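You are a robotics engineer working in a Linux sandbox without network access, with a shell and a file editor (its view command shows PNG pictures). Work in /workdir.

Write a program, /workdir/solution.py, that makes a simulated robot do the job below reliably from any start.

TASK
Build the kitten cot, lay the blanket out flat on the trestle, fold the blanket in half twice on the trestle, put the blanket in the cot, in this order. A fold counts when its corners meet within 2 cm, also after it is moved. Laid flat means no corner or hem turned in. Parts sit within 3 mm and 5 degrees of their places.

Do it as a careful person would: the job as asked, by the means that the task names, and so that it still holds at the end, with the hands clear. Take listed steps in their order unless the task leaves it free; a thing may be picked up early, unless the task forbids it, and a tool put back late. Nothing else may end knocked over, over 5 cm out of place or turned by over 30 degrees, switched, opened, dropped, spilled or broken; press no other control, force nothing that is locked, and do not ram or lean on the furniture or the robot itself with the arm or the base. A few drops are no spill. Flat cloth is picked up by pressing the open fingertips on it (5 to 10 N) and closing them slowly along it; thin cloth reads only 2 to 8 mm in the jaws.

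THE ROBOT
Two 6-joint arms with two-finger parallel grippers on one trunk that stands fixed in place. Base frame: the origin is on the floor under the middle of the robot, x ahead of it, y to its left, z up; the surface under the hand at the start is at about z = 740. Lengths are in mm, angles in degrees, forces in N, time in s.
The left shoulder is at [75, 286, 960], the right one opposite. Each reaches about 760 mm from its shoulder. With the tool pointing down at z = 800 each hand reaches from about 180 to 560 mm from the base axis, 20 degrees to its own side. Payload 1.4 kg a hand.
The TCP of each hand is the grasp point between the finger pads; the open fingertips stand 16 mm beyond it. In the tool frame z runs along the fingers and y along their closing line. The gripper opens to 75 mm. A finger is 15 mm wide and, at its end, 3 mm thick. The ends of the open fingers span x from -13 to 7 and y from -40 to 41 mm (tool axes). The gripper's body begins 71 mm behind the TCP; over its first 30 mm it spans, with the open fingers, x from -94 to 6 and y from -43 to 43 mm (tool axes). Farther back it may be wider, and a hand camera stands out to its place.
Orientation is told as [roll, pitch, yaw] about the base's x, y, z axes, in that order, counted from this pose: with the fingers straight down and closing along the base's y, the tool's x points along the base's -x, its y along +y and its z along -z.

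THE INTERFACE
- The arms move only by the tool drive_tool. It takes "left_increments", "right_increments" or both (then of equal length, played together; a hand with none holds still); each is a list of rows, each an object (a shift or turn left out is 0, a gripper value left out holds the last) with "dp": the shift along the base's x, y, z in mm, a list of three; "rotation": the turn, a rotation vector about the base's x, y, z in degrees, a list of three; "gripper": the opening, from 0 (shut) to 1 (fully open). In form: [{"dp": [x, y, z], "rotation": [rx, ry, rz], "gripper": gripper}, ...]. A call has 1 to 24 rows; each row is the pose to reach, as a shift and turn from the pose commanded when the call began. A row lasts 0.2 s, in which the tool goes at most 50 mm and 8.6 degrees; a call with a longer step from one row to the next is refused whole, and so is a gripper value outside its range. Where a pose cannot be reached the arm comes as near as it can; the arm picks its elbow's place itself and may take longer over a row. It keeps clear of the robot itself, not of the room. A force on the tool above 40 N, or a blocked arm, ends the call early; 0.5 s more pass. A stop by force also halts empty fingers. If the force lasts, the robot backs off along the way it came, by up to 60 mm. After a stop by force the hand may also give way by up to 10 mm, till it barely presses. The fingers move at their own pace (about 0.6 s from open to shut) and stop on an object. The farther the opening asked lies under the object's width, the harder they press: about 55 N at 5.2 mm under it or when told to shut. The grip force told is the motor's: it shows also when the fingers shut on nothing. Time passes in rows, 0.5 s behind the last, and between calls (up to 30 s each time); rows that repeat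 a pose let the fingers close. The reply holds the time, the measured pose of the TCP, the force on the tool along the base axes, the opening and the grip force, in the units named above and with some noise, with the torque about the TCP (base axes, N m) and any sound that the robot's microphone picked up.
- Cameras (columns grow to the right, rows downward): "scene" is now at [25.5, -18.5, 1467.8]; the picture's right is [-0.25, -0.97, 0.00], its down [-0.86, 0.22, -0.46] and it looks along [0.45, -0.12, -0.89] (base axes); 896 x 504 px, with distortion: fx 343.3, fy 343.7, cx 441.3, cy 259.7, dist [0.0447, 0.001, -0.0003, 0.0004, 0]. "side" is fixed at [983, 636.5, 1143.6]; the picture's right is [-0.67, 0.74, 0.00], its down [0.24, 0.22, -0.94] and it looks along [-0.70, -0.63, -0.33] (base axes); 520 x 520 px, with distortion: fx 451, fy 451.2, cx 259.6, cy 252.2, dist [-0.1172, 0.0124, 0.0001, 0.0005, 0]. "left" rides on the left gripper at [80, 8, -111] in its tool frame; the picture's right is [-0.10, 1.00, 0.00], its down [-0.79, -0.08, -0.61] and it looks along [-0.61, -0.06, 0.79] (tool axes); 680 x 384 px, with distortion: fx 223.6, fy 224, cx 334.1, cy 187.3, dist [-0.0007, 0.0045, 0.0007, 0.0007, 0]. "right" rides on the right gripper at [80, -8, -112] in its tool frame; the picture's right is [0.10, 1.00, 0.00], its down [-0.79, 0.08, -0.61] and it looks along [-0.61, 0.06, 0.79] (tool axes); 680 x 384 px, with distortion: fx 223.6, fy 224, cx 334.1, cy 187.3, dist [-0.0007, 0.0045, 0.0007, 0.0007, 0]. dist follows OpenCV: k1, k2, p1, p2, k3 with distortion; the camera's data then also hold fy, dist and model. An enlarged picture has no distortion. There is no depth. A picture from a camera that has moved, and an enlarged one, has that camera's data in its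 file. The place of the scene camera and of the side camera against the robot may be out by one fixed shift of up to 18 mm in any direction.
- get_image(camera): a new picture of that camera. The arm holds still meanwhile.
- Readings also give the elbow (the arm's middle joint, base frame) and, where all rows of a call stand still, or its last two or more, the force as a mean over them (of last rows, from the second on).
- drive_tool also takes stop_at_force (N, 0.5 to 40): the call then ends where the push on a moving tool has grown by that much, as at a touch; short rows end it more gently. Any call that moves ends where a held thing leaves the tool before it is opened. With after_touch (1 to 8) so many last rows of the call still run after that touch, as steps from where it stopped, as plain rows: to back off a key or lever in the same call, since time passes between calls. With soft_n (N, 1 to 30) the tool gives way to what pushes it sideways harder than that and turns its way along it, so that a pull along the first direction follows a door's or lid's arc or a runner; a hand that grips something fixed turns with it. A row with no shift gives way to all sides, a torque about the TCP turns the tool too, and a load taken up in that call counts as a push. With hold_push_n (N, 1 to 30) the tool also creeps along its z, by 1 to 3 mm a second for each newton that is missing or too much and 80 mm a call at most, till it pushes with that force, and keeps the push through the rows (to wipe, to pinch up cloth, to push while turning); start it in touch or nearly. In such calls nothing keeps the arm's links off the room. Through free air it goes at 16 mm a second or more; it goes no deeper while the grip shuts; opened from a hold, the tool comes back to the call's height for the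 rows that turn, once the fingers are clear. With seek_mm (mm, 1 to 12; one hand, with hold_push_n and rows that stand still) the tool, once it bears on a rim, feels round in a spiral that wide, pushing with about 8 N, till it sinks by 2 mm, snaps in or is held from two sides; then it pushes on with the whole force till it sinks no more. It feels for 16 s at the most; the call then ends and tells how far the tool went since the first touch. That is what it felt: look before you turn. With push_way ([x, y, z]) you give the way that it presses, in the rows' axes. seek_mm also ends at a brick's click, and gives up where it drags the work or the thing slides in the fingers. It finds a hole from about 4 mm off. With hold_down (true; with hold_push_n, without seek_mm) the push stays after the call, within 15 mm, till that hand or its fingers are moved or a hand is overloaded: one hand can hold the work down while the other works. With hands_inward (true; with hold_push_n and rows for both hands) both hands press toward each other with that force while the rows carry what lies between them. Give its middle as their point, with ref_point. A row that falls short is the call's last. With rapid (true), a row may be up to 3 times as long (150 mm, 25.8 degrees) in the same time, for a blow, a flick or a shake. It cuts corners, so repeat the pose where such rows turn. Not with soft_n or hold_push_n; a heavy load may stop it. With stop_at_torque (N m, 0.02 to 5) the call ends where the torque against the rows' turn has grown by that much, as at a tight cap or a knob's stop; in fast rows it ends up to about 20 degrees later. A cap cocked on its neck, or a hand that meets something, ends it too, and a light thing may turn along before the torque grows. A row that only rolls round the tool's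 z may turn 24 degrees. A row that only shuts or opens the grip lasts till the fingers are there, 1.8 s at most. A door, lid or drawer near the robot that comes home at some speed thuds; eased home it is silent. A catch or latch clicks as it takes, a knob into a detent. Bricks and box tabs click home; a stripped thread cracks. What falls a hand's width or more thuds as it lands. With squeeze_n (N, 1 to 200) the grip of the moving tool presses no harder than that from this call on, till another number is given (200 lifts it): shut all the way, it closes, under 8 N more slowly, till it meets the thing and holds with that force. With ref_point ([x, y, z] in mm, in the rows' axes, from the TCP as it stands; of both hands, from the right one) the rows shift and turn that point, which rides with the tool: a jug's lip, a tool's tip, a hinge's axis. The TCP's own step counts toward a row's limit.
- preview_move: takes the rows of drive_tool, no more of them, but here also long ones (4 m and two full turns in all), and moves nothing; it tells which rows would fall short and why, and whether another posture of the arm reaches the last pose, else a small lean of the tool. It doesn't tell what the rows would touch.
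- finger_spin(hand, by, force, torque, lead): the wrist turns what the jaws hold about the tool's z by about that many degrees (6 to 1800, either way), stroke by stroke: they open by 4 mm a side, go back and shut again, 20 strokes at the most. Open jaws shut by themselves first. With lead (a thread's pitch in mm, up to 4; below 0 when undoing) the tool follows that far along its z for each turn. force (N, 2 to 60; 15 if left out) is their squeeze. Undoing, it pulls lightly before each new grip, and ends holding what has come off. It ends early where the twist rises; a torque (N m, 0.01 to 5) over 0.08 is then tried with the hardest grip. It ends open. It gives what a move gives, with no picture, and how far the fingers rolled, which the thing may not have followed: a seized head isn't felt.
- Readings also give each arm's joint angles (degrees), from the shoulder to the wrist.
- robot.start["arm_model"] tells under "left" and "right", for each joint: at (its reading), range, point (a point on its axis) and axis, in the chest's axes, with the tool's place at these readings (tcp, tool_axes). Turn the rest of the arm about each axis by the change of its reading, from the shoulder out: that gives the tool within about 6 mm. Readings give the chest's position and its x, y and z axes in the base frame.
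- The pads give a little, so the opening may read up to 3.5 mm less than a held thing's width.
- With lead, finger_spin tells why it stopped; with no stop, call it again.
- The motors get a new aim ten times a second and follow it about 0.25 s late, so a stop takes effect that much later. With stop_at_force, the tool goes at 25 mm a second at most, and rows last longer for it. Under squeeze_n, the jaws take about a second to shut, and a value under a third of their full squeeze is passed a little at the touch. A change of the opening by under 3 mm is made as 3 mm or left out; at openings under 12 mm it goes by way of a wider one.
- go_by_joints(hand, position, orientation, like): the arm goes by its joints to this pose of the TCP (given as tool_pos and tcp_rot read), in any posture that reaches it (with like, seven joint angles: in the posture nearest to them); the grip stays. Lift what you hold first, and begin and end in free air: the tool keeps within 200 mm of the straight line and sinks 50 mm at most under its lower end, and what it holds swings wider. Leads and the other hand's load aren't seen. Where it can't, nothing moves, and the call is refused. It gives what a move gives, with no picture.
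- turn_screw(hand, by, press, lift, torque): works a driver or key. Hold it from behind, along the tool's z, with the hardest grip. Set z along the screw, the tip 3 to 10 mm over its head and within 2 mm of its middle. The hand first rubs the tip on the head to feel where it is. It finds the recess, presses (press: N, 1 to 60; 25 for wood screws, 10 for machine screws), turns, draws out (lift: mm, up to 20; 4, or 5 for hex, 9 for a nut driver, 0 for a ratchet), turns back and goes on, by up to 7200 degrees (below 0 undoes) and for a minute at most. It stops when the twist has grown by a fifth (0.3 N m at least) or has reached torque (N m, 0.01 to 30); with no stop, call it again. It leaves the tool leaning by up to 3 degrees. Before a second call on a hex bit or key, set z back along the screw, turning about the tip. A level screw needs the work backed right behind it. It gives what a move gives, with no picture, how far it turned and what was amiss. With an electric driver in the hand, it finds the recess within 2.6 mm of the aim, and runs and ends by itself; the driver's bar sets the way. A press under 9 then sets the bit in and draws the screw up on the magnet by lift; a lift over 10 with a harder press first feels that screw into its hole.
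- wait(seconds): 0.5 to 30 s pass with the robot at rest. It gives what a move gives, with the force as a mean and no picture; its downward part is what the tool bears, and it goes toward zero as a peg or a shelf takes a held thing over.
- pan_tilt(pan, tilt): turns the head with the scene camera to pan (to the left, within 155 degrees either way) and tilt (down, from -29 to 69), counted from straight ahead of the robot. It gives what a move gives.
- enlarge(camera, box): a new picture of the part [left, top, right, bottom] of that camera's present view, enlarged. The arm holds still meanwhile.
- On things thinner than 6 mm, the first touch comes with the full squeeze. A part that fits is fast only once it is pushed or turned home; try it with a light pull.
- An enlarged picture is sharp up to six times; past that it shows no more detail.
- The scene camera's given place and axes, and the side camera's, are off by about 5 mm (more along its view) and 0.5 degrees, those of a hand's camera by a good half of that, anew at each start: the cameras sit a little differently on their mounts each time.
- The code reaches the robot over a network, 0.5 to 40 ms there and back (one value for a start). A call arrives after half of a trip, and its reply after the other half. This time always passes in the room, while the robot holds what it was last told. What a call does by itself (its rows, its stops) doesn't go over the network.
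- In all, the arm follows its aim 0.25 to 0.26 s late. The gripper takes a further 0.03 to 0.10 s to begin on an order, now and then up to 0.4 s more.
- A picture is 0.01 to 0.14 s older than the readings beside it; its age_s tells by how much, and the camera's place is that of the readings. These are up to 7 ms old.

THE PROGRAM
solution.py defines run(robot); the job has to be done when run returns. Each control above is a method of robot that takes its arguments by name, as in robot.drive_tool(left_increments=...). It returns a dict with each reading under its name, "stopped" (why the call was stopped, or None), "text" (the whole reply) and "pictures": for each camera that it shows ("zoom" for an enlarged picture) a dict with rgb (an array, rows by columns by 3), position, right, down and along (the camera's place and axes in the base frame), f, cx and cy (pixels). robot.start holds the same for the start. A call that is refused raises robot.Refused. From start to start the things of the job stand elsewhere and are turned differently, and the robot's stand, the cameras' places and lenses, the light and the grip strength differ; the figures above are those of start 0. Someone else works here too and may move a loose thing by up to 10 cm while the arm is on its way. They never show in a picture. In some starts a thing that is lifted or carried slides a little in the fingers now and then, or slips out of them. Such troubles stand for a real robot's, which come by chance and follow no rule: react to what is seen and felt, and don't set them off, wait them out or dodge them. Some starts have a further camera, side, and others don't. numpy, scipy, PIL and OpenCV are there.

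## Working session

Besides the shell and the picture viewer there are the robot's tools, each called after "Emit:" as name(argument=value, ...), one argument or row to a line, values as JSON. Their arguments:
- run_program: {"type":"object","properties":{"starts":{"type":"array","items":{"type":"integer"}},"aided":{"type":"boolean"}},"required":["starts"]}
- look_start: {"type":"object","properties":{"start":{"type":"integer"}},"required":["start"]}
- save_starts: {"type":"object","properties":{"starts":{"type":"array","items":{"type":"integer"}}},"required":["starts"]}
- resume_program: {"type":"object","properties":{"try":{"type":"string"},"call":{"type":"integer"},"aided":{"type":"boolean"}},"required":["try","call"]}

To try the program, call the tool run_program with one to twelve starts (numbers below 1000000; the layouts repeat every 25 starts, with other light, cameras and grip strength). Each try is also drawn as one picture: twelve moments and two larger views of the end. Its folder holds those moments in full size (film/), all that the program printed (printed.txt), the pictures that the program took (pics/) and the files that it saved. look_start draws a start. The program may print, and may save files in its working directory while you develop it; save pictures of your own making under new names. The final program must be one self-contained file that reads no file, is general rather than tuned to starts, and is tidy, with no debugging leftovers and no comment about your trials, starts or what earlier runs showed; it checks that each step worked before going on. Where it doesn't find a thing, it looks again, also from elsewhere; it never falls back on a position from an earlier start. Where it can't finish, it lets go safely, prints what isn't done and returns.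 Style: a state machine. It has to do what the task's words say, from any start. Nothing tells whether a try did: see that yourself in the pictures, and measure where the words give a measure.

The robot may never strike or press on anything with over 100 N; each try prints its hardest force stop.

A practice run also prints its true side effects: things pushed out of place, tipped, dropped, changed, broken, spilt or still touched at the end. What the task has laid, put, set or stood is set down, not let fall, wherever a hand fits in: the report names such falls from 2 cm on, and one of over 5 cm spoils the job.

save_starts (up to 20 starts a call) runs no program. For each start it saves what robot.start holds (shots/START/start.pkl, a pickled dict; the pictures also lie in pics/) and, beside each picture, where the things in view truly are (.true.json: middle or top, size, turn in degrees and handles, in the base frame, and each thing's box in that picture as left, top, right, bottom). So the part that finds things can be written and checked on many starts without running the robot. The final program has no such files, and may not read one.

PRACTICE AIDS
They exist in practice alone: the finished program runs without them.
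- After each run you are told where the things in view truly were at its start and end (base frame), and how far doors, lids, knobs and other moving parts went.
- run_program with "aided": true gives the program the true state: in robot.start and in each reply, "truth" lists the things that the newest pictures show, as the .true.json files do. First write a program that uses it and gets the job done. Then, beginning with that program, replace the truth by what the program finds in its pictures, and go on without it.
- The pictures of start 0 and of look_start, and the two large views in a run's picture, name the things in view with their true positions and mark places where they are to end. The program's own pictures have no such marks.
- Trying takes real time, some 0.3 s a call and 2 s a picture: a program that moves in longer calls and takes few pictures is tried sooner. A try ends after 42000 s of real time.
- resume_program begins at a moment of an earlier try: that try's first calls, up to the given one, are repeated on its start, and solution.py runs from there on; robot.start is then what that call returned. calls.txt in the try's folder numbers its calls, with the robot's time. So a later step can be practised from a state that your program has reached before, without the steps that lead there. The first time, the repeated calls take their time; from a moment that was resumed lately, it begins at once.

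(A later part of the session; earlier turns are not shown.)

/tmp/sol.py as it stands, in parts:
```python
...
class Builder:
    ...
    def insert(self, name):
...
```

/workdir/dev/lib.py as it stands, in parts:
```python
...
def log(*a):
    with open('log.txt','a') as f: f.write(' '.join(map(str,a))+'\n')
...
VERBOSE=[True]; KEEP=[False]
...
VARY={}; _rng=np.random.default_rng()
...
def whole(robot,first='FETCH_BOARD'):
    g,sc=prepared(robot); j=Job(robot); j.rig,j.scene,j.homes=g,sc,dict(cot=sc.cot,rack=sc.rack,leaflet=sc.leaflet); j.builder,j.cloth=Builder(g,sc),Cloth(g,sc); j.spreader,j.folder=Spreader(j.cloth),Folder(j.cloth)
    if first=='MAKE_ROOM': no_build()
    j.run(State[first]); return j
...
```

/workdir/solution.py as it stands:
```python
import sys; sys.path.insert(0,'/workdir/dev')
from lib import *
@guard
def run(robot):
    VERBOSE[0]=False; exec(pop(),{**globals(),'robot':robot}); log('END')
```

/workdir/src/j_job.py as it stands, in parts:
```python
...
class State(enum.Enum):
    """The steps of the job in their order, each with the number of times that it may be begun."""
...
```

```bash
cd /workdir && ls dev/cache; ls -d runs/083* ; sed -n '/if job:/,/if grips/p' dev/lib.py | cut -c1-420; cat > dev/sol_loop.py <<'E'
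import sys; sys.path.insert(0,'/workdir/dev')
from lib import *
@guard
def run(robot):
    VERBOSE[0]=False; CAP[0]=700; VARY.update({'s1l,s1r':[((15,45),(15,45)),((15,80),(15,80))],'s2r':[(15,45),(36,70)],'wall':[117,122]})
    Job.tidy_up=lambda j:State.INSPECT
    whole(robot,'MAKE_ROOM'); log('END')
E
cp dev/sol_loop.py solution.py
```

```text
0.pkl
1.pkl
10.pkl
11.pkl
12.pkl
13.pkl
14.pkl
15.pkl
16.pkl
18.pkl
19.pkl
2.pkl
21.pkl
24.pkl
3.pkl
4.pkl
5.pkl
6.pkl
7.pkl
8.pkl
9.pkl
runs/083_start1
runs/083_start10
runs/083_start11
runs/083_start12
runs/083_start13
runs/083_start14
runs/083_start15
runs/083_start16
runs/083_start2
runs/083_start5
runs/083_start7
runs/083_start9
    if job:
        j,st=job; c=j.cloth; tag={'FOLD_ONCE':'FLAT','FOLD_TWICE':'1','DRAW_COT_NEAR':'2','CHECK_BED':'COT','WITHDRAW':'COT'}.get(st.name)
        if tag and not j.setbacks[st]:
            try: fold_state(c,c.look(apply(j.scene.cot,COT_RIM)) if tag=='COT' else j.outline,tag)
            except Exception as e: why(e)
        tag=''; checkpoint(j.rig,j,st)
        if st.name=='FOLD_ONCE' and VARY: vary()
        if st.name in HALT or s.t>CAP[0]+200 and st.name!='CHECK_BED' or s.t>CAP[0] and st.name in('SPREAD','PASS_BOARD','FETCH_BOARD'): raise SystemError('halt')
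    if peek and PEEK:
        c,nips=peek; rig=c.rig
        while rig.queue: rig._send({})
        h=PEEK[0]; n=nips[h]; PEEK[1].append(np.concatenate([cv2.resize(u8(rig.close_up(n.point+block((-45,55),(-65,65),[15]),0)),(360,280),interpolation=cv2.INTER_AREA),cv2.resize(np.asarray(s.enlarge(camera=h,box=[250,130,430,270])['pictures']['zoom']['rgb']).astype(np.uint8),(360,280))])); C=np.array(s.T['blanket']['own_corners'],float)[c.ids][[1,0,3,2]]; A=turn(EZ,n.closing)
        a=(a[0],rig.gap(h),'tips',((apply(rig.pose(h),TIP+np.outer((-.5,.5),EY)*rig.gap(h))-n.point)@A).round().astype(int).tolist(),'C',((C-n.point)@A).astype(int).tolist())
    if flap:
        f,h,o,hold=flap; A=turn(EZ,f.way); L=(o.points-hold)@A; sd=f.sides[h]; bare=sample(colour_masks(o.picture)['green'].astype(np.float32),o.picture.pixels(o.points+6*o.outward))>.5; ok=bare&(o.outward@A[:,1]*sd>.8)
        a+=('tip',((hold-f.starts[h])@A).round().astype(int).tolist(),'hem',[int(np.median(L[m,1])*sd) if m.any() else None for r in (50,90,130) for m in [ok&(abs(L[:,0]-r)<15)]])
    if tuck:
        c=tuck; at=(tip(c.rig.pose('left'))+tip(c.rig.pose('right')))/2; at=at_height(at,(at[2]+760)/2); img=cv2.resize(u8(c.rig.close_up(at+block((-190,190),(-190,190),[0]),0)),(460,400),interpolation=cv2.INTER_AREA)
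        if 'side' in s.start['pictures'] and VERBOSE[0]: img=np.concatenate([img,side_view(at,230,200,(460,400))])
        C=np.array(s.T['blanket']['own_corners'],float)[c.ids][[1,0,3,2]]; a+=((C-at_height(C[0],740)).astype(int).tolist(),'max',int(max(norm((p-q)[:2]) for p in C for q in C)),'span',c.span(),norm(tip(c.rig.goal['left'])-tip(c.rig.goal['right'])),[c.rig.gap(h) for h in HANDS])
    if marked:
        p,pts=marked; im=u8(p); [cv2.circle(im,tuple(u.astype(int)),1,(255,255,0),-1) for u in p.pixels(pts)]; im=cv2.resize(im,(im.shape[1]*400//im.shape[0],400),interpolation=cv2.INTER_AREA); img=im if img is None else np.concatenate([img,im],1)
    if grips:
```

Emit:
run_program(
  starts=[0,1,2,5,7,9,10,11,12,13,14,15],
  aided=true,
)

```text
start 0: the program ran to its end; ended at 721 s after 334 calls; force stops 0; side effects: none; picture: runs/098_start0/film.png
truly, at the start (base frame, mm): headboard middle [354.0, 291.0, 820.0], turned 15.0 degrees; footboard middle [367.0, 243.0, 781.0], turned 15.0 degrees; blanket middle [349.0, -56.0, 763.0], its own corners [[323.0, 18.0, 747.0], [434.0, 46.0, 752.0], [327.0, -59.0, 794.0], [191.0, -143.0, 743.0]], 22% lying open; trestle top [530.0, 0.0, 740.0], turned -90.0 degrees; cot top [385.0, -420.0, 768.0], turned -90.0 degrees; board rack middle [361.0, 267.0, 753.0], turned 15.0 degrees; kitten cot middle [385.0, -420.0, 782.0], turned -90.0 degrees
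truly, at the end (base frame, mm): headboard middle [356.0, 416.0, 820.0], turned 0.0 degrees; footboard middle [356.0, 365.0, 781.0], turned 0.0 degrees; blanket middle [406.0, -4.0, 743.0], its own corners [[229.0, -264.0, 760.0], [619.0, -244.0, 743.0], [574.0, 269.0, 743.0], [185.0, 220.0, 750.0]], 99% lying open; trestle top [530.0, 0.0, 740.0], turned -90.0 degrees; cot top [378.0, -476.0, 768.0], turned -91.0 degrees; kitten cot middle [378.0, -476.0, 782.0], turned -91.0 degrees; board rack middle [356.0, 390.0, 753.0], turned 0.0 degrees

start 1: the program ran to its end; ended at 811 s after 403 calls; force stops 0; side effects: none; picture: runs/098_start1/film.png
truly, at the start (base frame, mm): headboard middle [470.0, 336.0, 820.0], turned 25.0 degrees; footboard middle [492.0, 290.0, 781.0], turned 25.0 degrees; blanket middle [458.0, -65.0, 763.0], its own corners [[430.0, 16.0, 743.0], [577.0, 16.0, 752.0], [407.0, -172.0, 749.0], [282.0, -104.0, 743.0]], 25% lying open; trestle top [580.0, -50.0, 740.0], turned -90.0 degrees; cot top [435.0, -470.0, 768.0], turned -90.0 degrees; board rack middle [481.0, 313.0, 753.0], turned 25.0 degrees; kitten cot middle [435.0, -470.0, 782.0], turned -90.0 degrees
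truly, at the end (base frame, mm): headboard middle [469.0, 443.0, 820.0], turned 25.0 degrees; footboard middle [491.0, 398.0, 781.0], turned 25.0 degrees; blanket middle [376.0, -91.0, 747.0], its own corners [[611.0, 124.0, 743.0], [229.0, 176.0, 752.0], [216.0, -275.0, 743.0], [481.0, -328.0, 743.0]], 78% lying open; trestle top [580.0, -50.0, 740.0], turned -90.0 degrees; cot top [415.0, -476.0, 768.0], turned -90.0 degrees; kitten cot middle [415.0, -476.0, 782.0], turned -90.0 degrees; board rack middle [480.0, 420.0, 753.0], turned 25.0 degrees

start 2: the program ran to its end; ended at 717 s after 354 calls; force stops 0; side effects: none; picture: runs/098_start2/film.png
truly, at the start (base frame, mm): headboard middle [417.0, 280.0, 820.0], turned 17.0 degrees; footboard middle [431.0, 232.0, 781.0], turned 17.0 degrees; blanket middle [506.0, -104.0, 765.0], its own corners [[486.0, -22.0, 744.0], [596.0, -6.0, 753.0], [450.0, -110.0, 793.0], [344.0, -177.0, 743.0]], 21% lying open; trestle top [630.0, -100.0, 740.0], turned -90.0 degrees; cot top [485.0, -520.0, 768.0], turned -90.0 degrees; board rack middle [424.0, 256.0, 753.0], turned 17.0 degrees
truly, at the end (base frame, mm): headboard middle [421.0, 423.0, 820.0], turned 1.0 degrees; footboard middle [422.0, 373.0, 781.0], turned 1.0 degrees; blanket middle [481.0, -32.0, 743.0], its own corners [[293.0, 233.0, 746.0], [665.0, 203.0, 743.0], [662.0, -296.0, 747.0], [276.0, -268.0, 761.0]], 99% lying open; trestle top [630.0, -100.0, 740.0], turned -90.0 degrees; cot top [484.0, -525.0, 768.0], turned -90.0 degrees; board rack middle [421.0, 398.0, 753.0], turned 1.0 degrees; kitten cot middle [484.0, -525.0, 782.0], turned -90.0 degrees

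start 5: the program ran to its end; ended at 719 s after 362 calls; force stops 0; side effects: none; picture: runs/098_start5/film.png
truly, at the start (base frame, mm): headboard middle [437.0, 333.0, 820.0], turned 25.0 degrees; footboard middle [459.0, 287.0, 781.0], turned 25.0 degrees; blanket middle [459.0, 56.0, 764.0], its own corners [[414.0, 122.0, 743.0], [558.0, 147.0, 755.0], [442.0, 23.0, 809.0], [294.0, -7.0, 743.0]], 24% lying open; trestle top [580.0, 50.0, 740.0], turned -90.0 degrees; cot top [435.0, -370.0, 768.0], turned -90.0 degrees; board rack middle [448.0, 310.0, 753.0], turned 25.0 degrees; kitten cot middle [435.0, -370.0, 782.0], turned -90.0 degrees
truly, at the end (base frame, mm): headboard middle [439.0, 457.0, 820.0], turned 24.0 degrees; footboard middle [460.0, 411.0, 781.0], turned 24.0 degrees; blanket middle [382.0, 18.0, 745.0], its own corners [[595.0, -194.0, 743.0], [298.0, -273.0, 746.0], [335.0, 203.0, 748.0], [499.0, 313.0, 746.0]], 76% lying open; trestle top [580.0, 50.0, 740.0], turned -90.0 degrees; cot top [478.0, -468.0, 768.0], turned -92.0 degrees; board rack middle [449.0, 434.0, 753.0], turned 24.0 degrees; kitten cot middle [478.0, -468.0, 782.0], turned -92.0 degrees

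start 7: the program ran to its end; ended at 709 s after 364 calls; force stops 0; side effects: none; picture: runs/098_start7/film.png
truly, at the start (base frame, mm): headboard middle [397.0, 224.0, 820.0], turned -14.0 degrees; footboard middle [384.0, 175.0, 781.0], turned -14.0 degrees; blanket middle [460.0, -151.0, 763.0], its own corners [[419.0, -65.0, 760.0], [515.0, -27.0, 756.0], [447.0, -177.0, 804.0], [308.0, -254.0, 743.0]], 24% lying open; trestle top [580.0, -150.0, 740.0], turned -90.0 degrees; cot top [435.0, -570.0, 768.0], turned -90.0 degrees; board rack middle [391.0, 199.0, 753.0], turned -14.0 degrees; kitten cot middle [435.0, -570.0, 782.0], turned -90.0 degrees
truly, at the end (base frame, mm): headboard middle [392.0, 436.0, 820.0], turned -14.0 degrees; footboard middle [379.0, 388.0, 781.0], turned -14.0 degrees; blanket middle [423.0, -545.0, 781.0], its own corners [[515.0, -658.0, 788.0], [525.0, -668.0, 776.0], [514.0, -668.0, 775.0], [507.0, -666.0, 771.0]], 25% lying open; trestle top [580.0, -150.0, 740.0], turned -90.0 degrees; cot top [418.0, -537.0, 768.0], turned -89.0 degrees; kitten cot middle [418.0, -537.0, 782.0], turned -89.0 degrees

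start 9: the program ran to its end; ended at 758 s after 363 calls; force stops 0; side effects: none; picture: runs/098_start9/film.png
truly, at the start (base frame, mm): headboard middle [361.0, 245.0, 820.0], turned 12.0 degrees; footboard middle [371.0, 196.0, 781.0], turned 12.0 degrees; blanket middle [426.0, -223.0, 765.0], its own corners [[401.0, -138.0, 743.0], [542.0, -142.0, 745.0], [389.0, -215.0, 781.0], [243.0, -272.0, 744.0]], 22% lying open; trestle top [580.0, -150.0, 740.0], turned -90.0 degrees; cot top [435.0, -570.0, 768.0], turned -90.0 degrees; board rack middle [366.0, 221.0, 753.0], turned 12.0 degrees; kitten cot middle [435.0, -570.0, 782.0], turned -90.0 degrees
truly, at the end (base frame, mm): headboard middle [365.0, 441.0, 820.0], turned 12.0 degrees; footboard middle [376.0, 393.0, 781.0], turned 12.0 degrees; blanket middle [439.0, -551.0, 783.0], its own corners [[521.0, -666.0, 785.0], [525.0, -666.0, 804.0], [546.0, -642.0, 785.0], [529.0, -665.0, 775.0]], 25% lying open; trestle top [580.0, -150.0, 740.0], turned -90.0 degrees; cot top [438.0, -537.0, 768.0], turned -88.0 degrees; kitten cot middle [438.0, -537.0, 782.0], turned -88.0 degrees

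start 10: the program ran to its end; ended at 729 s after 358 calls; force stops 0; side effects: none; picture: runs/098_start10/film.png
truly, at the start (base frame, mm): headboard middle [463.0, 463.0, 820.0], turned -6.0 degrees; footboard middle [457.0, 413.0, 781.0], turned -6.0 degrees; blanket middle [383.0, -77.0, 764.0], its own corners [[328.0, -23.0, 744.0], [468.0, 27.0, 755.0], [359.0, -96.0, 789.0], [228.0, -168.0, 743.0]], 23% lying open; trestle top [530.0, 0.0, 740.0], turned -90.0 degrees; cot top [385.0, -420.0, 768.0], turned -90.0 degrees; board rack middle [460.0, 438.0, 753.0], turned -6.0 degrees; kitten cot middle [385.0, -420.0, 782.0], turned -90.0 degrees
truly, at the end (base frame, mm): headboard middle [463.0, 463.0, 820.0], turned -6.0 degrees; footboard middle [457.0, 413.0, 781.0], turned -6.0 degrees; blanket middle [437.0, -57.0, 744.0], its own corners [[321.0, -299.0, 754.0], [616.0, -320.0, 743.0], [624.0, 195.0, 743.0], [317.0, 199.0, 775.0]], 88% lying open; trestle top [530.0, 0.0, 740.0], turned -90.0 degrees; cot top [389.0, -502.0, 768.0], turned -92.0 degrees; kitten cot middle [389.0, -502.0, 782.0], turned -92.0 degrees; board rack middle [460.0, 438.0, 753.0], turned -6.0 degrees

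start 11: the program ran to its end; ended at 730 s after 369 calls; force stops 0; side effects: none; picture: runs/098_start11/film.png
truly, at the start (base frame, mm): headboard middle [535.0, 256.0, 820.0], turned 7.0 degrees; footboard middle [541.0, 207.0, 781.0], turned 7.0 degrees; blanket middle [450.0, -88.0, 767.0], its own corners [[430.0, -6.0, 743.0], [568.0, -9.0, 749.0], [424.0, -54.0, 805.0], [267.0, -115.0, 743.0]], 20% lying open; trestle top [630.0, -100.0, 740.0], turned -90.0 degrees; cot top [485.0, -520.0, 768.0], turned -90.0 degrees; board rack middle [538.0, 232.0, 753.0], turned 7.0 degrees
truly, at the end (base frame, mm): headboard middle [540.0, 429.0, 820.0], turned 6.0 degrees; footboard middle [545.0, 379.0, 781.0], turned 6.0 degrees; blanket middle [426.0, -58.0, 745.0], its own corners [[517.0, -347.0, 744.0], [413.0, -253.0, 756.0], [276.0, 228.0, 747.0], [657.0, 146.0, 751.0]], 79% lying open; trestle top [630.0, -100.0, 740.0], turned -90.0 degrees; cot top [479.0, -522.0, 768.0], turned -91.0 degrees; kitten cot middle [479.0, -522.0, 782.0], turned -91.0 degrees; board rack middle [542.0, 404.0, 753.0], turned 6.0 degrees

start 12: the program ran to its end; ended at 901 s after 452 calls; force stops 0; side effects: none; picture: runs/098_start12/film.png
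truly, at the start (base frame, mm): headboard middle [432.0, 232.0, 820.0], turned 12.0 degrees; footboard middle [443.0, 183.0, 781.0], turned 12.0 degrees; blanket middle [467.0, -175.0, 764.0], its own corners [[423.0, -102.0, 755.0], [554.0, -69.0, 751.0], [430.0, -196.0, 776.0], [301.0, -252.0, 743.0]], 22% lying open; trestle top [630.0, -100.0, 740.0], turned -90.0 degrees; cot top [485.0, -520.0, 768.0], turned -90.0 degrees; board rack middle [437.0, 207.0, 753.0], turned 12.0 degrees; kitten cot middle [485.0, -520.0, 782.0], turned -90.0 degrees
truly, at the end (base frame, mm): headboard middle [430.0, 422.0, 820.0], turned 12.0 degrees; footboard middle [441.0, 374.0, 781.0], turned 12.0 degrees; blanket middle [445.0, -256.0, 781.0], its own corners [[523.0, -374.0, 771.0], [517.0, -373.0, 776.0], [538.0, -376.0, 804.0], [521.0, -370.0, 811.0]], 24% lying open; trestle top [630.0, -100.0, 740.0], turned -90.0 degrees; cot top [450.0, -240.0, 768.0], turned -91.0 degrees; kitten cot middle [450.0, -240.0, 782.0], turned -91.0 degrees

start 13: the program ran to its end; ended at 729 s after 362 calls; force stops 0; side effects: none; picture: runs/098_start13/film.png
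truly, at the start (base frame, mm): headboard middle [379.0, 435.0, 820.0], turned 20.0 degrees; footboard middle [396.0, 388.0, 781.0], turned 20.0 degrees; blanket middle [426.0, 14.0, 764.0], its own corners [[366.0, 67.0, 743.0], [500.0, 126.0, 754.0], [414.0, -8.0, 799.0], [269.0, -83.0, 743.0]], 23% lying open; trestle top [580.0, 50.0, 740.0], turned -90.0 degrees; cot top [435.0, -370.0, 768.0], turned -90.0 degrees; board rack middle [387.0, 411.0, 753.0], turned 20.0 degrees; kitten cot middle [435.0, -370.0, 782.0], turned -90.0 degrees
truly, at the end (base frame, mm): headboard middle [379.0, 435.0, 820.0], turned 20.0 degrees; footboard middle [396.0, 388.0, 781.0], turned 20.0 degrees; blanket middle [444.0, -2.0, 744.0], its own corners [[643.0, -253.0, 743.0], [341.0, -264.0, 749.0], [307.0, 244.0, 749.0], [614.0, 264.0, 743.0]], 88% lying open; trestle top [580.0, 50.0, 740.0], turned -90.0 degrees; cot top [426.0, -465.0, 768.0], turned -90.0 degrees; board rack middle [387.0, 411.0, 753.0], turned 20.0 degrees; kitten cot middle [426.0, -465.0, 782.0], turned -90.0 degrees

start 14: the program ran to its end; ended at 813 s after 407 calls; force stops 0; side effects: none; picture: runs/098_start14/film.png
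truly, at the start (base frame, mm): headboard middle [433.0, 381.0, 820.0], turned 6.0 degrees; footboard middle [438.0, 331.0, 781.0], turned 6.0 degrees; blanket middle [411.0, -113.0, 765.0], its own corners [[376.0, -31.0, 760.0], [502.0, -15.0, 758.0], [389.0, -144.0, 819.0], [246.0, -182.0, 743.0]], 23% lying open; trestle top [580.0, -50.0, 740.0], turned -90.0 degrees; cot top [435.0, -470.0, 768.0], turned -90.0 degrees; board rack middle [435.0, 356.0, 753.0], turned 6.0 degrees; kitten cot middle [435.0, -470.0, 782.0], turned -90.0 degrees
truly, at the end (base frame, mm): headboard middle [433.0, 381.0, 820.0], turned 6.0 degrees; footboard middle [438.0, 331.0, 781.0], turned 6.0 degrees; blanket middle [461.0, -506.0, 781.0], its own corners [[565.0, -614.0, 781.0], [560.0, -621.0, 793.0], [563.0, -628.0, 771.0], [548.0, -615.0, 777.0]], 25% lying open; trestle top [580.0, -50.0, 740.0], turned -90.0 degrees; cot top [450.0, -496.0, 768.0], turned -90.0 degrees; kitten cot middle [450.0, -496.0, 782.0], turned -90.0 degrees

start 15: the program ran to its end; ended at 901 s after 452 calls; force stops 0; side effects: none; picture: runs/098_start15/film.png
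truly, at the start (base frame, mm): headboard middle [535.0, 315.0, 820.0], turned -15.0 degrees; footboard middle [522.0, 266.0, 781.0], turned -15.0 degrees; blanket middle [447.0, -144.0, 764.0], its own corners [[411.0, -68.0, 752.0], [541.0, -49.0, 754.0], [413.0, -164.0, 788.0], [279.0, -216.0, 743.0]], 22% lying open; trestle top [630.0, -100.0, 740.0], turned -90.0 degrees; cot top [485.0, -520.0, 768.0], turned -90.0 degrees; board rack middle [529.0, 290.0, 753.0], turned -15.0 degrees; kitten cot middle [485.0, -520.0, 782.0], turned -90.0 degrees
truly, at the end (base frame, mm): headboard middle [547.0, 414.0, 820.0], turned -2.0 degrees; footboard middle [545.0, 364.0, 781.0], turned -2.0 degrees; blanket middle [455.0, -263.0, 781.0], its own corners [[540.0, -381.0, 777.0], [546.0, -381.0, 771.0], [549.0, -375.0, 806.0], [548.0, -378.0, 800.0]], 25% lying open; trestle top [630.0, -100.0, 740.0], turned -90.0 degrees; cot top [454.0, -250.0, 768.0], turned -89.0 degrees; kitten cot middle [454.0, -250.0, 782.0], turned -89.0 degrees
```

```bash
cd /workdir && cat dev/sum.py && python3 dev/sum.py 098 | cut -c1-220
```

```text
import sys,glob,re
short={'FETCH_BOARD':'f','PASS_BOARD':'p','INSERT_BOARD':'i','CHECK_BOARD':'c','MAKE_ROOM':'R','SPREAD':'S','FOLD_ONCE':'1','FOLD_TWICE':'2','TUCK_IN':'T','WITHDRAW':'W','INSPECT':'','DRAW_COT_NEAR':'D','CHECK_BED':'B','TIDY_UP':'U'}
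for d in sorted(glob.glob(f'/workdir/runs/{sys.argv[1]}_start*'),key=lambda d:int(d.split('start')[1])):
    L=open(d+'/log.txt').read().split('\n'); seq=''; more=[]; t=0
    for l in L:
        m=re.search(r't=([\d.]+) r=\d+\] STATE (\w+)',l)
        if m: t=int(float(m[1])); seq+=short.get(m[2],'('+m[2].lower()+')')+(f'@{t} ' if m[2] in('MAKE_ROOM','FOLD_ONCE') else '')
        if l.startswith(('TROUBLE','EXC')): seq+='!'; more.append(re.sub(r"[()' ]",'',l[l.find('[('):]).replace('run,','').join([l[8:l.find('[(')][:75]+' ',''])[:190])
        if l.startswith('FOLD'): more.append(l.replace(', ',','))
    print(d.split('start')[1],re.sub('(S!){4,}','S!*',seq),t); more=[m for i,m in enumerate(more) if m not in more[max(i-1,0):i] and 'halt' not in m]
    if len(sys.argv)>2: more=[m for m in more if re.search(sys.argv[2],m)]
    for m in more: print(' ',m)
0 R@5 S!S1@232 2!S!SSS! 718
  stopped in row 9 (left hand): the held thing left the tool; the commanded p [spread,160,spread,369,lay_out,357,lay,201,move,159,play,119,_send,144]
  FOLD0 [396 517 395 512] [4 0 3 6] [3 3 3 5] 0.99
  FOLDV {'s1l': (15,80),'s1r': (15,80),'s2r': (15,45),'wall': 117}
  FOLD1 [195 536 198 516] A [24,-7,19] B [13,-10,21]
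  a pose was out of reach  [fold_twice,169,fold_twice,217,fold,199,lower,210,move,159,play,119,_send,144]
  no corner of the blanket is within reach  [spread,160,spread,369,lay_out,361,trade,343]
1 R@4 S!SS1@473 2DTBUR@644 S! 808
  no long edge of the blanket was found  [spread,160,spread,369,lay_out,362]
  FOLD0 [396 517 395 509] [ 3  0  3 10] [ 9  3  6 12] 0.99
  FOLDV {'s1l': (15,80),'s1r': (15,80),'s2r': (36,70),'wall': 117}
  FOLD1 [207 535 198 510] A [20,-2,9] B [13,-10,36]
  FOLD2 [200 270 204 252] [13,-2,11] [-4,2,28] [1,-14,26] max 17
  FOLDA [-23,10,33] [-15,9,65] [-18,-5,70] max 25
  FOLDCOT [224 257 219 261] [-15,12,43] [-12,17,50] [-7,2,56] max 20
2 R@5 S1@185 2DTBUR@359 SSS! 714
  FOLD0 [391 516 399 511] [7 1 2 6] [5 8 4 5] 0.99
  FOLDV {'s1l': (15,80),'s1r': (15,80),'s2r': (36,70),'wall': 122}
  FOLD1 [194 531 199 521] A [18,-5,9] B [13,-18,24]
  FOLD2 [200 277 207 253] [10,-12,9] [12,9,15] [-2,-6,27] max 21
  FOLDA [220,68,31] [224,93,38] [214,82,57] max 242
  FOLDCOT [175 257 218 276] [255,53,31] [253,86,32] [246,82,46] max 266
5 R@5 SSSSSSS1@368 2DTBUR@542 S! 716
  FOLD0 [394 518 387 514] [ 4  2  2 11] [11  3  3 11] 0.98
  FOLDV {'s1l': (15,80),'s1r': (15,80),'s2r': (15,45),'wall': 117}
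  FOLD1 [197 525 198 518] A [17,-2,9] B [16,-6,9]
  FOLD2 [213 263 211 257] [13,-6,9] [11,5,21] [8,-10,32] max 15
  FOLDA [9,4,33] [12,16,35] [18,5,44] max 20
  FOLDCOT [209 257 215 267] [5,19,31] [4,34,31] [5,28,50] max 34
7 R@4 SSS1@200 2DT!R@354 S1@477 2DTBUR@679 ! 708
  FOLD0 [386 519 397 515] [11  2  2  4] [3 3 3 7] 0.98
  FOLDV {'s1l': (15,45),'s1r': (15,45),'s2r': (15,45),'wall': 117}
  FOLD1 [199 529 201 515] A [14,-3,18] B [7,-1,24]
  FOLD2 [211 262 212 259] [5,4,15] [3,10,21] [-7,-3,25] max 16
  a layer of the blanket was left behind  [tuck_in,186,tuck_in,228]
  FOLD0 [397 518 388 516] [4 0 3 6] [3 3 5 5] 0.99
  FOLDV {'s1l': (15,80),'s1r': (15,80),'s2r': (15,45),'wall': 122}
  FOLD1 [195 535 186 522] A [23,4,18] B [8,-7,14]
  FOLD2 [212 271 209 251] [7,-5,12] [10,3,18] [1,-26,21] max 30
  FOLDA [2,5,46] [8,10,49] [0,1,66] max 12
  FOLDCOT [212 246 202 262] [1,7,39] [2,18,43] [-7,7,50] max 18
9 R@5 S!SSSS1@547 2DTBUR@726 ! 756
  stopped in row 5 (right hand): the held thing left the tool; the commanded  [spread,160,spread,369,lay_out,357,lay,201,move,159,play,119,_send,144]
  FOLD0 [394 513 379 510] [ 4  1 11  7] [4 3 3 3] 0.99
  FOLDV {'s1l': (15,80),'s1r': (15,80),'s2r': (36,70),'wall': 122}
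  FOLD1 [195 535 196 519] A [23,-19,20] B [6,-12,20]
  FOLD2 [200 262 213 252] [7,-10,13] [3,-12,17] [-4,-14,36] max 14
  FOLDA [25,-18,42] [28,-31,63] [29,-25,72] max 41
  FOLDCOT [210 227 229 270] [22,-16,37] [23,-27,49] [24,-23,68] max 35
10 R@4 S!S!S1@379 2DTBUR@543 SS! 726
  no corner of the blanket is within reach  [spread,160,spread,369,lay_out,361,trade,343]
  FOLD0 [393 515 392 511] [5 0 2 7] [9 3 6 3] 0.99
  FOLDV {'s1l': (15,45),'s1r': (15,45),'s2r': (36,70),'wall': 122}
  FOLD1 [182 524 190 525] A [17,4,17] B [1,3,10]
  FOLD2 [205 272 211 252] [0,4,9] [9,10,13] [-8,-19,20] max 33
  FOLDA [-28,19,31] [-17,22,31] [-21,10,67] max 33
  FOLDCOT [232 257 223 248] [-17,27,31] [-2,31,31] [-14,16,48] max 32
11 R@4 S!SSS1@355 2DTBUR@530 S!S! 726
  the fingers got no hold of the blanket  [spread,160,spread,369,lay_out,361,trade,347,grab,265]
  FOLD0 [396 520 387 511] [7 3 4 6] [2 3 3 3] 0.99
  FOLDV {'s1l': (15,45),'s1r': (15,45),'s2r': (36,70),'wall': 122}
  FOLD1 [196 539 199 520] A [22,-2,11] B [11,-11,25]
  FOLD2 [201 268 210 257] [7,-7,22] [-6,7,27] [-10,-17,44] max 25
  FOLDA [16,-7,52] [7,11,66] [-8,-4,87] max 24
  FOLDCOT [223 243 223 281] [10,-1,44] [5,15,50] [-4,1,67] max 17
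  no corner of the blanket is within reach  [spread,160,spread,369,lay_out,361,trade,343]
12 R@4 S1@122 2DTBUR@297 S!S!S1@718 2DTB! 901
  FOLD0 [393 518 387 506] [11  3  2  2] [11  3  6 11] 0.98
  FOLDV {'s1l': (15,80),'s1r': (15,80),'s2r': (15,45),'wall': 122}
  FOLD1 [190 530 191 520] A [23,-2,25] B [9,6,13]
  FOLD2 [203 280 213 257] [7,5,6] [15,12,11] [-8,-7,23] max 30
  FOLDA [222,96,31] [218,113,54] [188,100,54] max 245
  FOLDCOT [181 250 218 268] [253,94,31] [252,115,40] [221,109,39] max 277
  no corner of the blanket is within reach  [spread,160,spread,369,lay_out,361,trade,343]
  FOLD0 [396 519 396 515] [11  3  9  6] [15  3  3  3] 0.98
  FOLDV {'s1l': (15,45),'s1r': (15,45),'s2r': (36,70),'wall': 122}
  FOLD1 [196 533 197 520] A [14,-2,11] B [10,-10,3]
  FOLD2 [197 266 211 258] [8,-8,5] [5,-3,18] [-8,-20,32] max 21
  FOLDA [3,-8,35] [-2,5,57] [-10,-16,76] max 22
  FOLDCOT [209 260 215 269] [0,-6,36] [1,15,64] [-4,-2,71] max 21
13 R@5 SSS1@233 2DTBUR@407 SSSSSS! 727
  FOLD0 [388 517 379 523] [13  1 21  6] [15  3  3  3] 0.98
  FOLDV {'s1l': (15,45),'s1r': (15,45),'s2r': (15,45),'wall': 122}
  FOLD1 [196 531 198 519] A [20,-9,14] B [9,-6,7]
  FOLD2 [206 268 208 255] [6,-7,8] [8,-10,13] [-6,-14,38] max 15
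  FOLDA [-23,9,34] [-26,7,40] [-31,12,46] max 33
  FOLDCOT [230 253 210 269] [-17,12,35] [-19,11,42] [-21,19,51] max 28
14 R@4 SSSSSSSSSS1@594 !1@598 !S1@640 2DTBUR@785 ! 812
  FOLD0 [394 515 395 512] [7 0 1 3] [12  3  3  7] 0.99
  FOLDV {'s1l': (15,80),'s1r': (15,80),'s2r': (15,45),'wall': 122}
  the blanket is out of reach  [fold_once,164,fold_once,213,fold,192,take,132,pinch,138,plan,121]
  FOLDV {'s1l': (15,45),'s1r': (15,45),'s2r': (15,45),'wall': 117}
  the blanket is out of reach  [fold_once,164,fold_once,213,fold,192,take,132,pinch,138,plan,121]
  FOLD0 [392 518 380 521] [ 6  4 28  4] [12  3  3  6] 1.0
  FOLDV {'s1l': (15,80),'s1r': (15,80),'s2r': (15,45),'wall': 117}
  FOLD1 [196 536 196 520] A [26,-12,9] B [12,-21,11]
  FOLD2 [196 262 226 258] [8,-21,8] [5,-9,26] [1,-21,42] max 22
  FOLDA [-19,-12,40] [-13,1,56] [-6,-9,64] max 22
  FOLDCOT [210 263 215 262] [-14,-16,37] [-14,1,41] [-7,-3,53] max 20
15 R@5 SS1@190 2DTBUR@371 SS1@711 2DTB! 901
  FOLD0 [392 517 400 512] [9 0 2 4] [15  3  3  7] 0.99
  FOLDV {'s1l': (15,80),'s1r': (15,80),'s2r': (36,70),'wall': 117}
  FOLD1 [194 529 198 519] A [20,-7,9] B [15,-12,11]
  FOLD2 [204 267 211 260] [6,-15,12] [-3,-3,17] [-9,-13,34] max 16
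  FOLDA [-13,-2,58] [-28,5,74] [-41,12,82] max 43
  FOLDCOT [237 276 197 256] [0,-10,55] [-20,9,53] [-31,21,61] max 43
  FOLD0 [394 518 398 520] [5 1 0 9] [ 7  3  3 16] 1.0
  FOLDV {'s1l': (15,45),'s1r': (15,45),'s2r': (36,70),'wall': 122}
  FOLD1 [195 523 200 518] A [24,-11,9] B [8,-8,14]
  FOLD2 [203 268 213 258] [4,-6,8] [-12,-3,24] [-13,-12,27] max 18
  FOLDA [7,-7,40] [-9,-3,43] [-6,-4,52] max 16
  FOLDCOT [212 266 199 260] [0,-6,37] [-3,2,60] [-6,3,66] max 10
```

```bash
cd /workdir && for s in 1 2 5 7 9 10 11 12 13 14 15; do echo "== $s"; awk '/STATE TUCK_IN/{f=1} /STATE (CHECK_BED|INSPECT)/{f=0} f' runs/098_start$s/log.txt | grep -E "pressed|pinched|taken|over|laid|FOLDA" | sed -e 's/array//g; s/, /,/g; s/  */ /g; s/d[0-9]*_[a-z]*.jpg//; s/ t=[0-9.]* r=[0-9]*//' | cut -c1-260; done
```

```text
== 1
[291] pressed [(([-0.5, 1.3, 0.9]),([-0.1,-0.1,-1. ])),(([-2.5, 0.4,-2.2]),([ 0.1,-0.1,-1. ]))] 
[295] pinched [('l',5.8,([-11, -9, 41])),('r',9.0,([-13, 15, 41]))] CORNER [[-158,132,31]] CORNER [[10,27,3],[7,32,17],[-4,22,31],[7,12,40]] 
[298] taken 0.00 [[0,0,106],[7,-1,121],[8,14,135],[-7,10,144]] max 17 span 181.04 184.83 [5.8,9.0] 
[302] over [[0,0,249],[-9,-3,258],[4,8,276],[-12,20,282]] max 23 span 181.98 184.83 [5.8,8.3] 
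[304] laid [[0,0,59],[-13,-7,69],[-1,4,86],[-17,16,93]] max 23 span 183.87 185.10 [5.8,8.3] 
FOLDA [-23,10,33] [-15,9,65] [-18,-5,70] max 25
== 2
[157] pressed [(([ 0.2,-0.3, 0.7]),([ 0., 0.,-1.])),(([-2.9, 1.4,-4.7]),([ 0.1,-0.1,-1. ]))] 
[161] pinched [('l',7.5,([-12,-10, 38])),('r',8.7,([-13, 14, 38]))] CORNER [[-136,131,39]] CORNER [[-2,7,2],[-5,7,9],[-15,19,29],[-8,0,39]] 
[164] taken 0.00 [[0,0,102],[4,1,109],[23,-6,125],[6,2,140]] max 23 span 186.61 186.12 [7.5,8.5] 
[168] over [[0,0,37],[-68,-222,256],[-55,-230,277],[-69,-210,288]] max 236 span 185.58 186.12 [7.0,7.8] 
[170] laid [[0,0,32],[55,-212,62],[68,-220,84],[53,-199,94]] max 230 span 181.56 186.39 [6.9,7.8] 
FOLDA [220,68,31] [224,93,38] [214,82,57] max 242
== 5
[239] pressed [(([-1.2, 0.7,-3.6]),([ 0.1, 0.1,-1. ])),(([0.3,2.1,2.2]),([ 0.1,-0.1,-1. ]))] 
[243] pinched [('l',4.6,([-16,-10, 40])),('r',11.6,([-13, 17, 42]))] CORNER [[-150,126,34],[-152,128,4]] CORNER [[1,15,2],[2,16,-6],[1,22,11],[0,12,32]] 
[246] taken 0.00 [[0,0,94],[1,1,103],[7,-5,111],[4,1,133]] max 8 span 177.56 178.68 [4.0,11.6] 
[250] over [[0,0,248],[-1,1,258],[4,-4,270],[-2,5,289]] max 10 span 177.06 178.68 [3.6,10.6] 
[252] laid [[0,0,46],[0,-1,56],[5,-9,66],[3,-2,87]] max 10 span 175.13 178.96 [3.6,10.6] 
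FOLDA [9,4,33] [12,16,35] [18,5,44] max 20
== 7
[161] pressed [(([-1.1, 0.9, 1. ]),([-0.1,-0.1,-1. ])),(([-2.7, 1.6,-3.7]),([ 0.1,-0.1,-1. ]))] 
[165] pinched [('l',8.7,([-15,-11, 39])),('r',10.3,([-18, 10, 38]))] CORNER [[-151,132,31]] CORNER [[1,26,22],[-3,16,32],[-3,27,27],[-12,34,-35]] 
[168] taken 0.78 [[0,0,3],[-75,-40,116],[-69,-38,121],[-76,-31,129]] max 85 span 176.83 176.38 [8.4,10.3] 
[313] pressed [(([1.3,0.6,1.9]),([-0., 0.,-1.])),(([-3.2,-0.5,-6.9]),([ 0.1,-0.1,-1. ]))] 
[317] pinched [('l',8.0,([-11,-10, 41])),('r',9.9,([-16, 13, 39]))] CORNER [[-143,139,41]] CORNER [[0,12,5],[0,15,23],[-2,21,30],[6,-1,43]] 
[320] taken 0.00 [[0,0,107],[4,-3,124],[10,-4,132],[-12,2,146]] max 22 span 189.83 186.76 [7.6,9.9] 
[324] over [[0,0,251],[-2,2,269],[2,1,277],[-16,15,284]] max 22 span 185.37 186.76 [6.8,8.7] 
[326] laid [[0,0,56],[2,-4,73],[7,-9,79],[-6,4,95]] max 18 span 185.94 187.02 [6.8,8.7] 
FOLDA [2,5,46] [8,10,49] [0,1,66] max 12
== 9
[309] pressed [(([-0. ,-0.7, 0.5]),([-0.1,-0.1,-1. ])),(([-1.8,-0.6,-1.8]),([ 0., 0.,-1.]))] 
[313] pinched [('l',7.8,([-15, -7, 40])),('r',11.8,([-19, 21, 40]))] CORNER [[-146,138,36]] CORNER [[11,27,18],[0,34,13],[8,20,32],[1,24,36]] 
[316] taken 0.00 [[0,0,117],[-15,-3,122],[-17,3,135],[-10,6,140]] max 17 span 172.16 171.74 [7.8,11.8] 
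[320] over [[0,0,263],[-15,-3,260],[-21,8,278],[-15,8,284]] max 22 span 170.76 171.74 [7.5,10.5] 
[322] laid [[0,0,74],[-14,-2,69],[-19,9,88],[-12,9,94]] max 21 span 177.56 172.03 [7.5,9.8] 
FOLDA [25,-18,42] [28,-31,63] [29,-25,72] max 41
== 10
[236] pressed [(([0.2,1.6,0.7]),([-0., 0.,-1.])),(([-3.6, 0.6,-5.7]),([ 0.1,-0.1,-1. ]))] 
[240] pinched [('l',11.2,([-18,-15, 39])),('r',9.3,([-20, 14, 39]))] CORNER [[-138,118,44]] CORNER [[0,7,3],[-3,10,9],[-3,19,17],[-5,-4,44]] 
[243] taken 0.00 [[0,0,105],[4,0,111],[11,-8,119],[-3,10,148]] max 22 span 180.19 175.95 [10.8,9.3] 
[247] over [[0,0,265],[1,1,271],[2,-7,281],[-16,22,301]] max 34 span 175.92 175.95 [9.6,8.7] 
[249] laid [[0,0,58],[2,-1,63],[5,-11,70],[1,12,101]] max 23 span 181.00 176.24 [9.3,8.1] 
FOLDA [-28,19,31] [-17,22,31] [-21,10,67] max 33
== 11
[244] pressed [(([-0.9,-0.1, 2.9]),([ 0.1, 0.1,-1. ])),(([-1.7,-0.5,-3.3]),([-0.1, 0.1,-1. ]))] 
[248] pinched [('l',8.0,([-18,-10, 38])),('r',8.4,([-15, 18, 38]))] CORNER [[-138,127,43]] CORNER [[4,16,1],[0,20,12],[1,21,29],[-3,3,43]] 
[251] taken 0.00 [[0,0,107],[5,0,118],[4,0,135],[-5,17,148]] max 19 span 175.56 174.65 [7.4,8.4] 
[255] over [[0,0,254],[1,-2,268],[-1,2,285],[-2,22,294]] max 24 span 174.43 174.65 [7.2,7.6] 
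[257] laid [[0,0,54],[1,-5,67],[1,-4,85],[-1,15,97]] max 20 span 177.57 174.94 [7.2,7.6] 
FOLDA [16,-7,52] [7,11,66] [-8,-4,87] max 24
== 12
[126] pressed [(([ 0.2,-1.7, 2.3]),([ 0.3, 0.3,-0.9])),(([-2.3,-1.2,-4.5]),([-0.1, 0.1,-1. ]))] 
[130] pinched [('l',8.4,([-16, -5, 39])),('r',6.8,([-15, 14, 39]))] CORNER [[-147,137,27]] CORNER [[0,7,2],[-1,20,7],[-2,-2,27],[-2,29,28]] 
[133] taken 0.00 [[0,0,106],[10,-9,106],[20,-21,123],[2,4,133]] max 30 span 192.89 188.06 [8.4,6.7] 
[137] over [[0,0,53],[-58,-229,256],[-56,-230,286],[-63,-200,276]] max 236 span 187.04 188.06 [7.4,6.1] 
[139] laid [[0,0,31],[79,-215,58],[82,-215,89],[74,-186,79]] max 230 span 185.51 188.33 [7.4,5.1] 
FOLDA [222,96,31] [218,113,54] [188,100,54] max 245
[424] pressed [(([1.1,0.8,1.3]),([-0.1,-0.1,-1. ])),(([-1.7, 1.7,-1.3]),([ 0.1,-0.1,-1. ]))] 
[428] pinched [('l',6.5,([-16,-10, 40])),('r',10.6,([-13, 13, 40]))] CORNER [[-143,133,45]] CORNER [[6,33,18],[-1,35,15],[-3,8,45],[-8,30,37]] 
[431] taken 0.00 [[0,0,118],[-7,-6,121],[2,7,140],[-16,17,150]] max 24 span 182.37 181.23 [6.3,10.6] 
[435] over [[0,0,260],[-7,-1,267],[-1,12,287],[-15,30,294]] max 33 span 180.37 181.23 [6.1,9.1] 
[437] laid [[0,0,63],[-6,-1,69],[5,6,90],[-4,25,102]] max 26 span 180.43 181.51 [6.1,8.9] 
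FOLDA [3,-8,35] [-2,5,57] [-10,-16,76] max 22
== 13
[182] pressed [(([1.3,0.4,0.6]),([-0.,-0.,-1.])),(([-3.2, 1.2,-7.1]),([ 0.,-0.,-1.]))] 
[186] pinched [('l',7.8,([-14, -9, 40])),('r',11.5,([-21, 18, 39]))] CORNER [[-153,139,5]] CORNER [[1,25,6],[2,29,20],[9,30,29],[3,20,41]] 
[189] taken 0.00 [[0,0,109],[2,-5,123],[-3,-10,132],[-5,1,144]] max 11 span 177.11 174.42 [7.8,11.5] 
[193] over [[0,0,258],[-2,-5,273],[-8,-5,281],[-9,8,291]] max 14 span 174.06 174.42 [7.4,10.5] 
[195] laid [[0,0,60],[-2,-7,73],[-7,-7,83],[-5,4,95]] max 11 span 175.93 174.70 [7.4,10.5] 
FOLDA [-23,9,34] [-26,7,40] [-31,12,46] max 33
== 14
[356] pressed [(([-0.6, 1.2, 0.3]),([-0.1,-0.1,-1. ])),(([-1.7, 1.3,-0.8]),([ 0.1,-0.1,-1. ]))] 
[360] pinched [('l',8.0,([-11,-15, 40])),('r',11.4,([-16, 21, 40]))] CORNER [[-133,135,7]] CORNER [[-2,19,7],[0,31,0],[-5,20,30],[2,30,22]] 
[363] taken 0.00 [[0,0,102],[-7,9,111],[-1,-2,124],[-3,10,133]] max 12 span 175.44 179.52 [7.8,11.4] 
[367] over [[0,0,258],[-4,12,265],[-12,2,277],[-11,16,290]] max 19 span 178.10 179.52 [7.6,10.6] 
[369] laid [[0,0,54],[-3,10,63],[-6,-2,76],[-3,10,90]] max 12 span 176.87 179.80 [7.6,10.4] 
FOLDA [-19,-12,40] [-13,1,56] [-6,-9,64] max 22
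== 15
[154] pressed [(([-0.8,-0.6, 4.1]),([ 0.2, 0.2,-1. ])),(([-1.3,-0.8,-3.7]),([-0.1, 0.1,-1. ]))] 
[158] pinched [('l',9.0,([ -9,-13, 40])),('r',8.1,([-23, 23, 41]))] CORNER [[-132,138,38]] CORNER [[4,24,9],[0,21,23],[2,31,8],[-1,13,37]] 
[161] taken 0.00 [[0,0,113],[-6,4,113],[-5,9,127],[-7,15,142]] max 16 span 181.39 178.17 [9.0,8.1] 
[165] over [[0,0,263],[-7,5,262],[-8,13,274],[-7,23,284]] max 24 span 178.43 178.17 [8.8,6.8] 
[167] laid [[0,0,71],[-7,6,70],[-8,13,82],[-7,24,92]] max 25 span 175.85 178.45 [8.8,6.8] 
FOLDA [-13,-2,58] [-28,5,74] [-41,12,82] max 43
[424] pressed [(([1.1,2.4,0.8]),([-0.1,-0.1,-1. ])),(([-0.6, 1.6,-1.3]),([ 0.1,-0.1,-1. ]))] 
[428] pinched [('l',8.4,([-14,-10, 42])),('r',11.1,([-23, 23, 42]))] CORNER [[-142,132,35]] CORNER [[0,23,23],[4,36,6],[8,29,25],[-1,19,35]] 
[431] taken 0.00 [[0,0,103],[-3,-3,123],[-2,9,122],[-1,10,136]] max 13 span 175.45 176.72 [8.1,11.1] 
[435] over [[0,0,253],[-4,9,275],[2,16,272],[1,22,286]] max 22 span 174.60 176.72 [7.2,10.5] 
[437] laid [[0,0,57],[-3,4,79],[3,12,77],[4,15,92]] max 15 span 175.62 177.00 [7.0,10.5] 
FOLDA [7,-7,40] [-9,-3,43] [-6,-4,52] max 16
```

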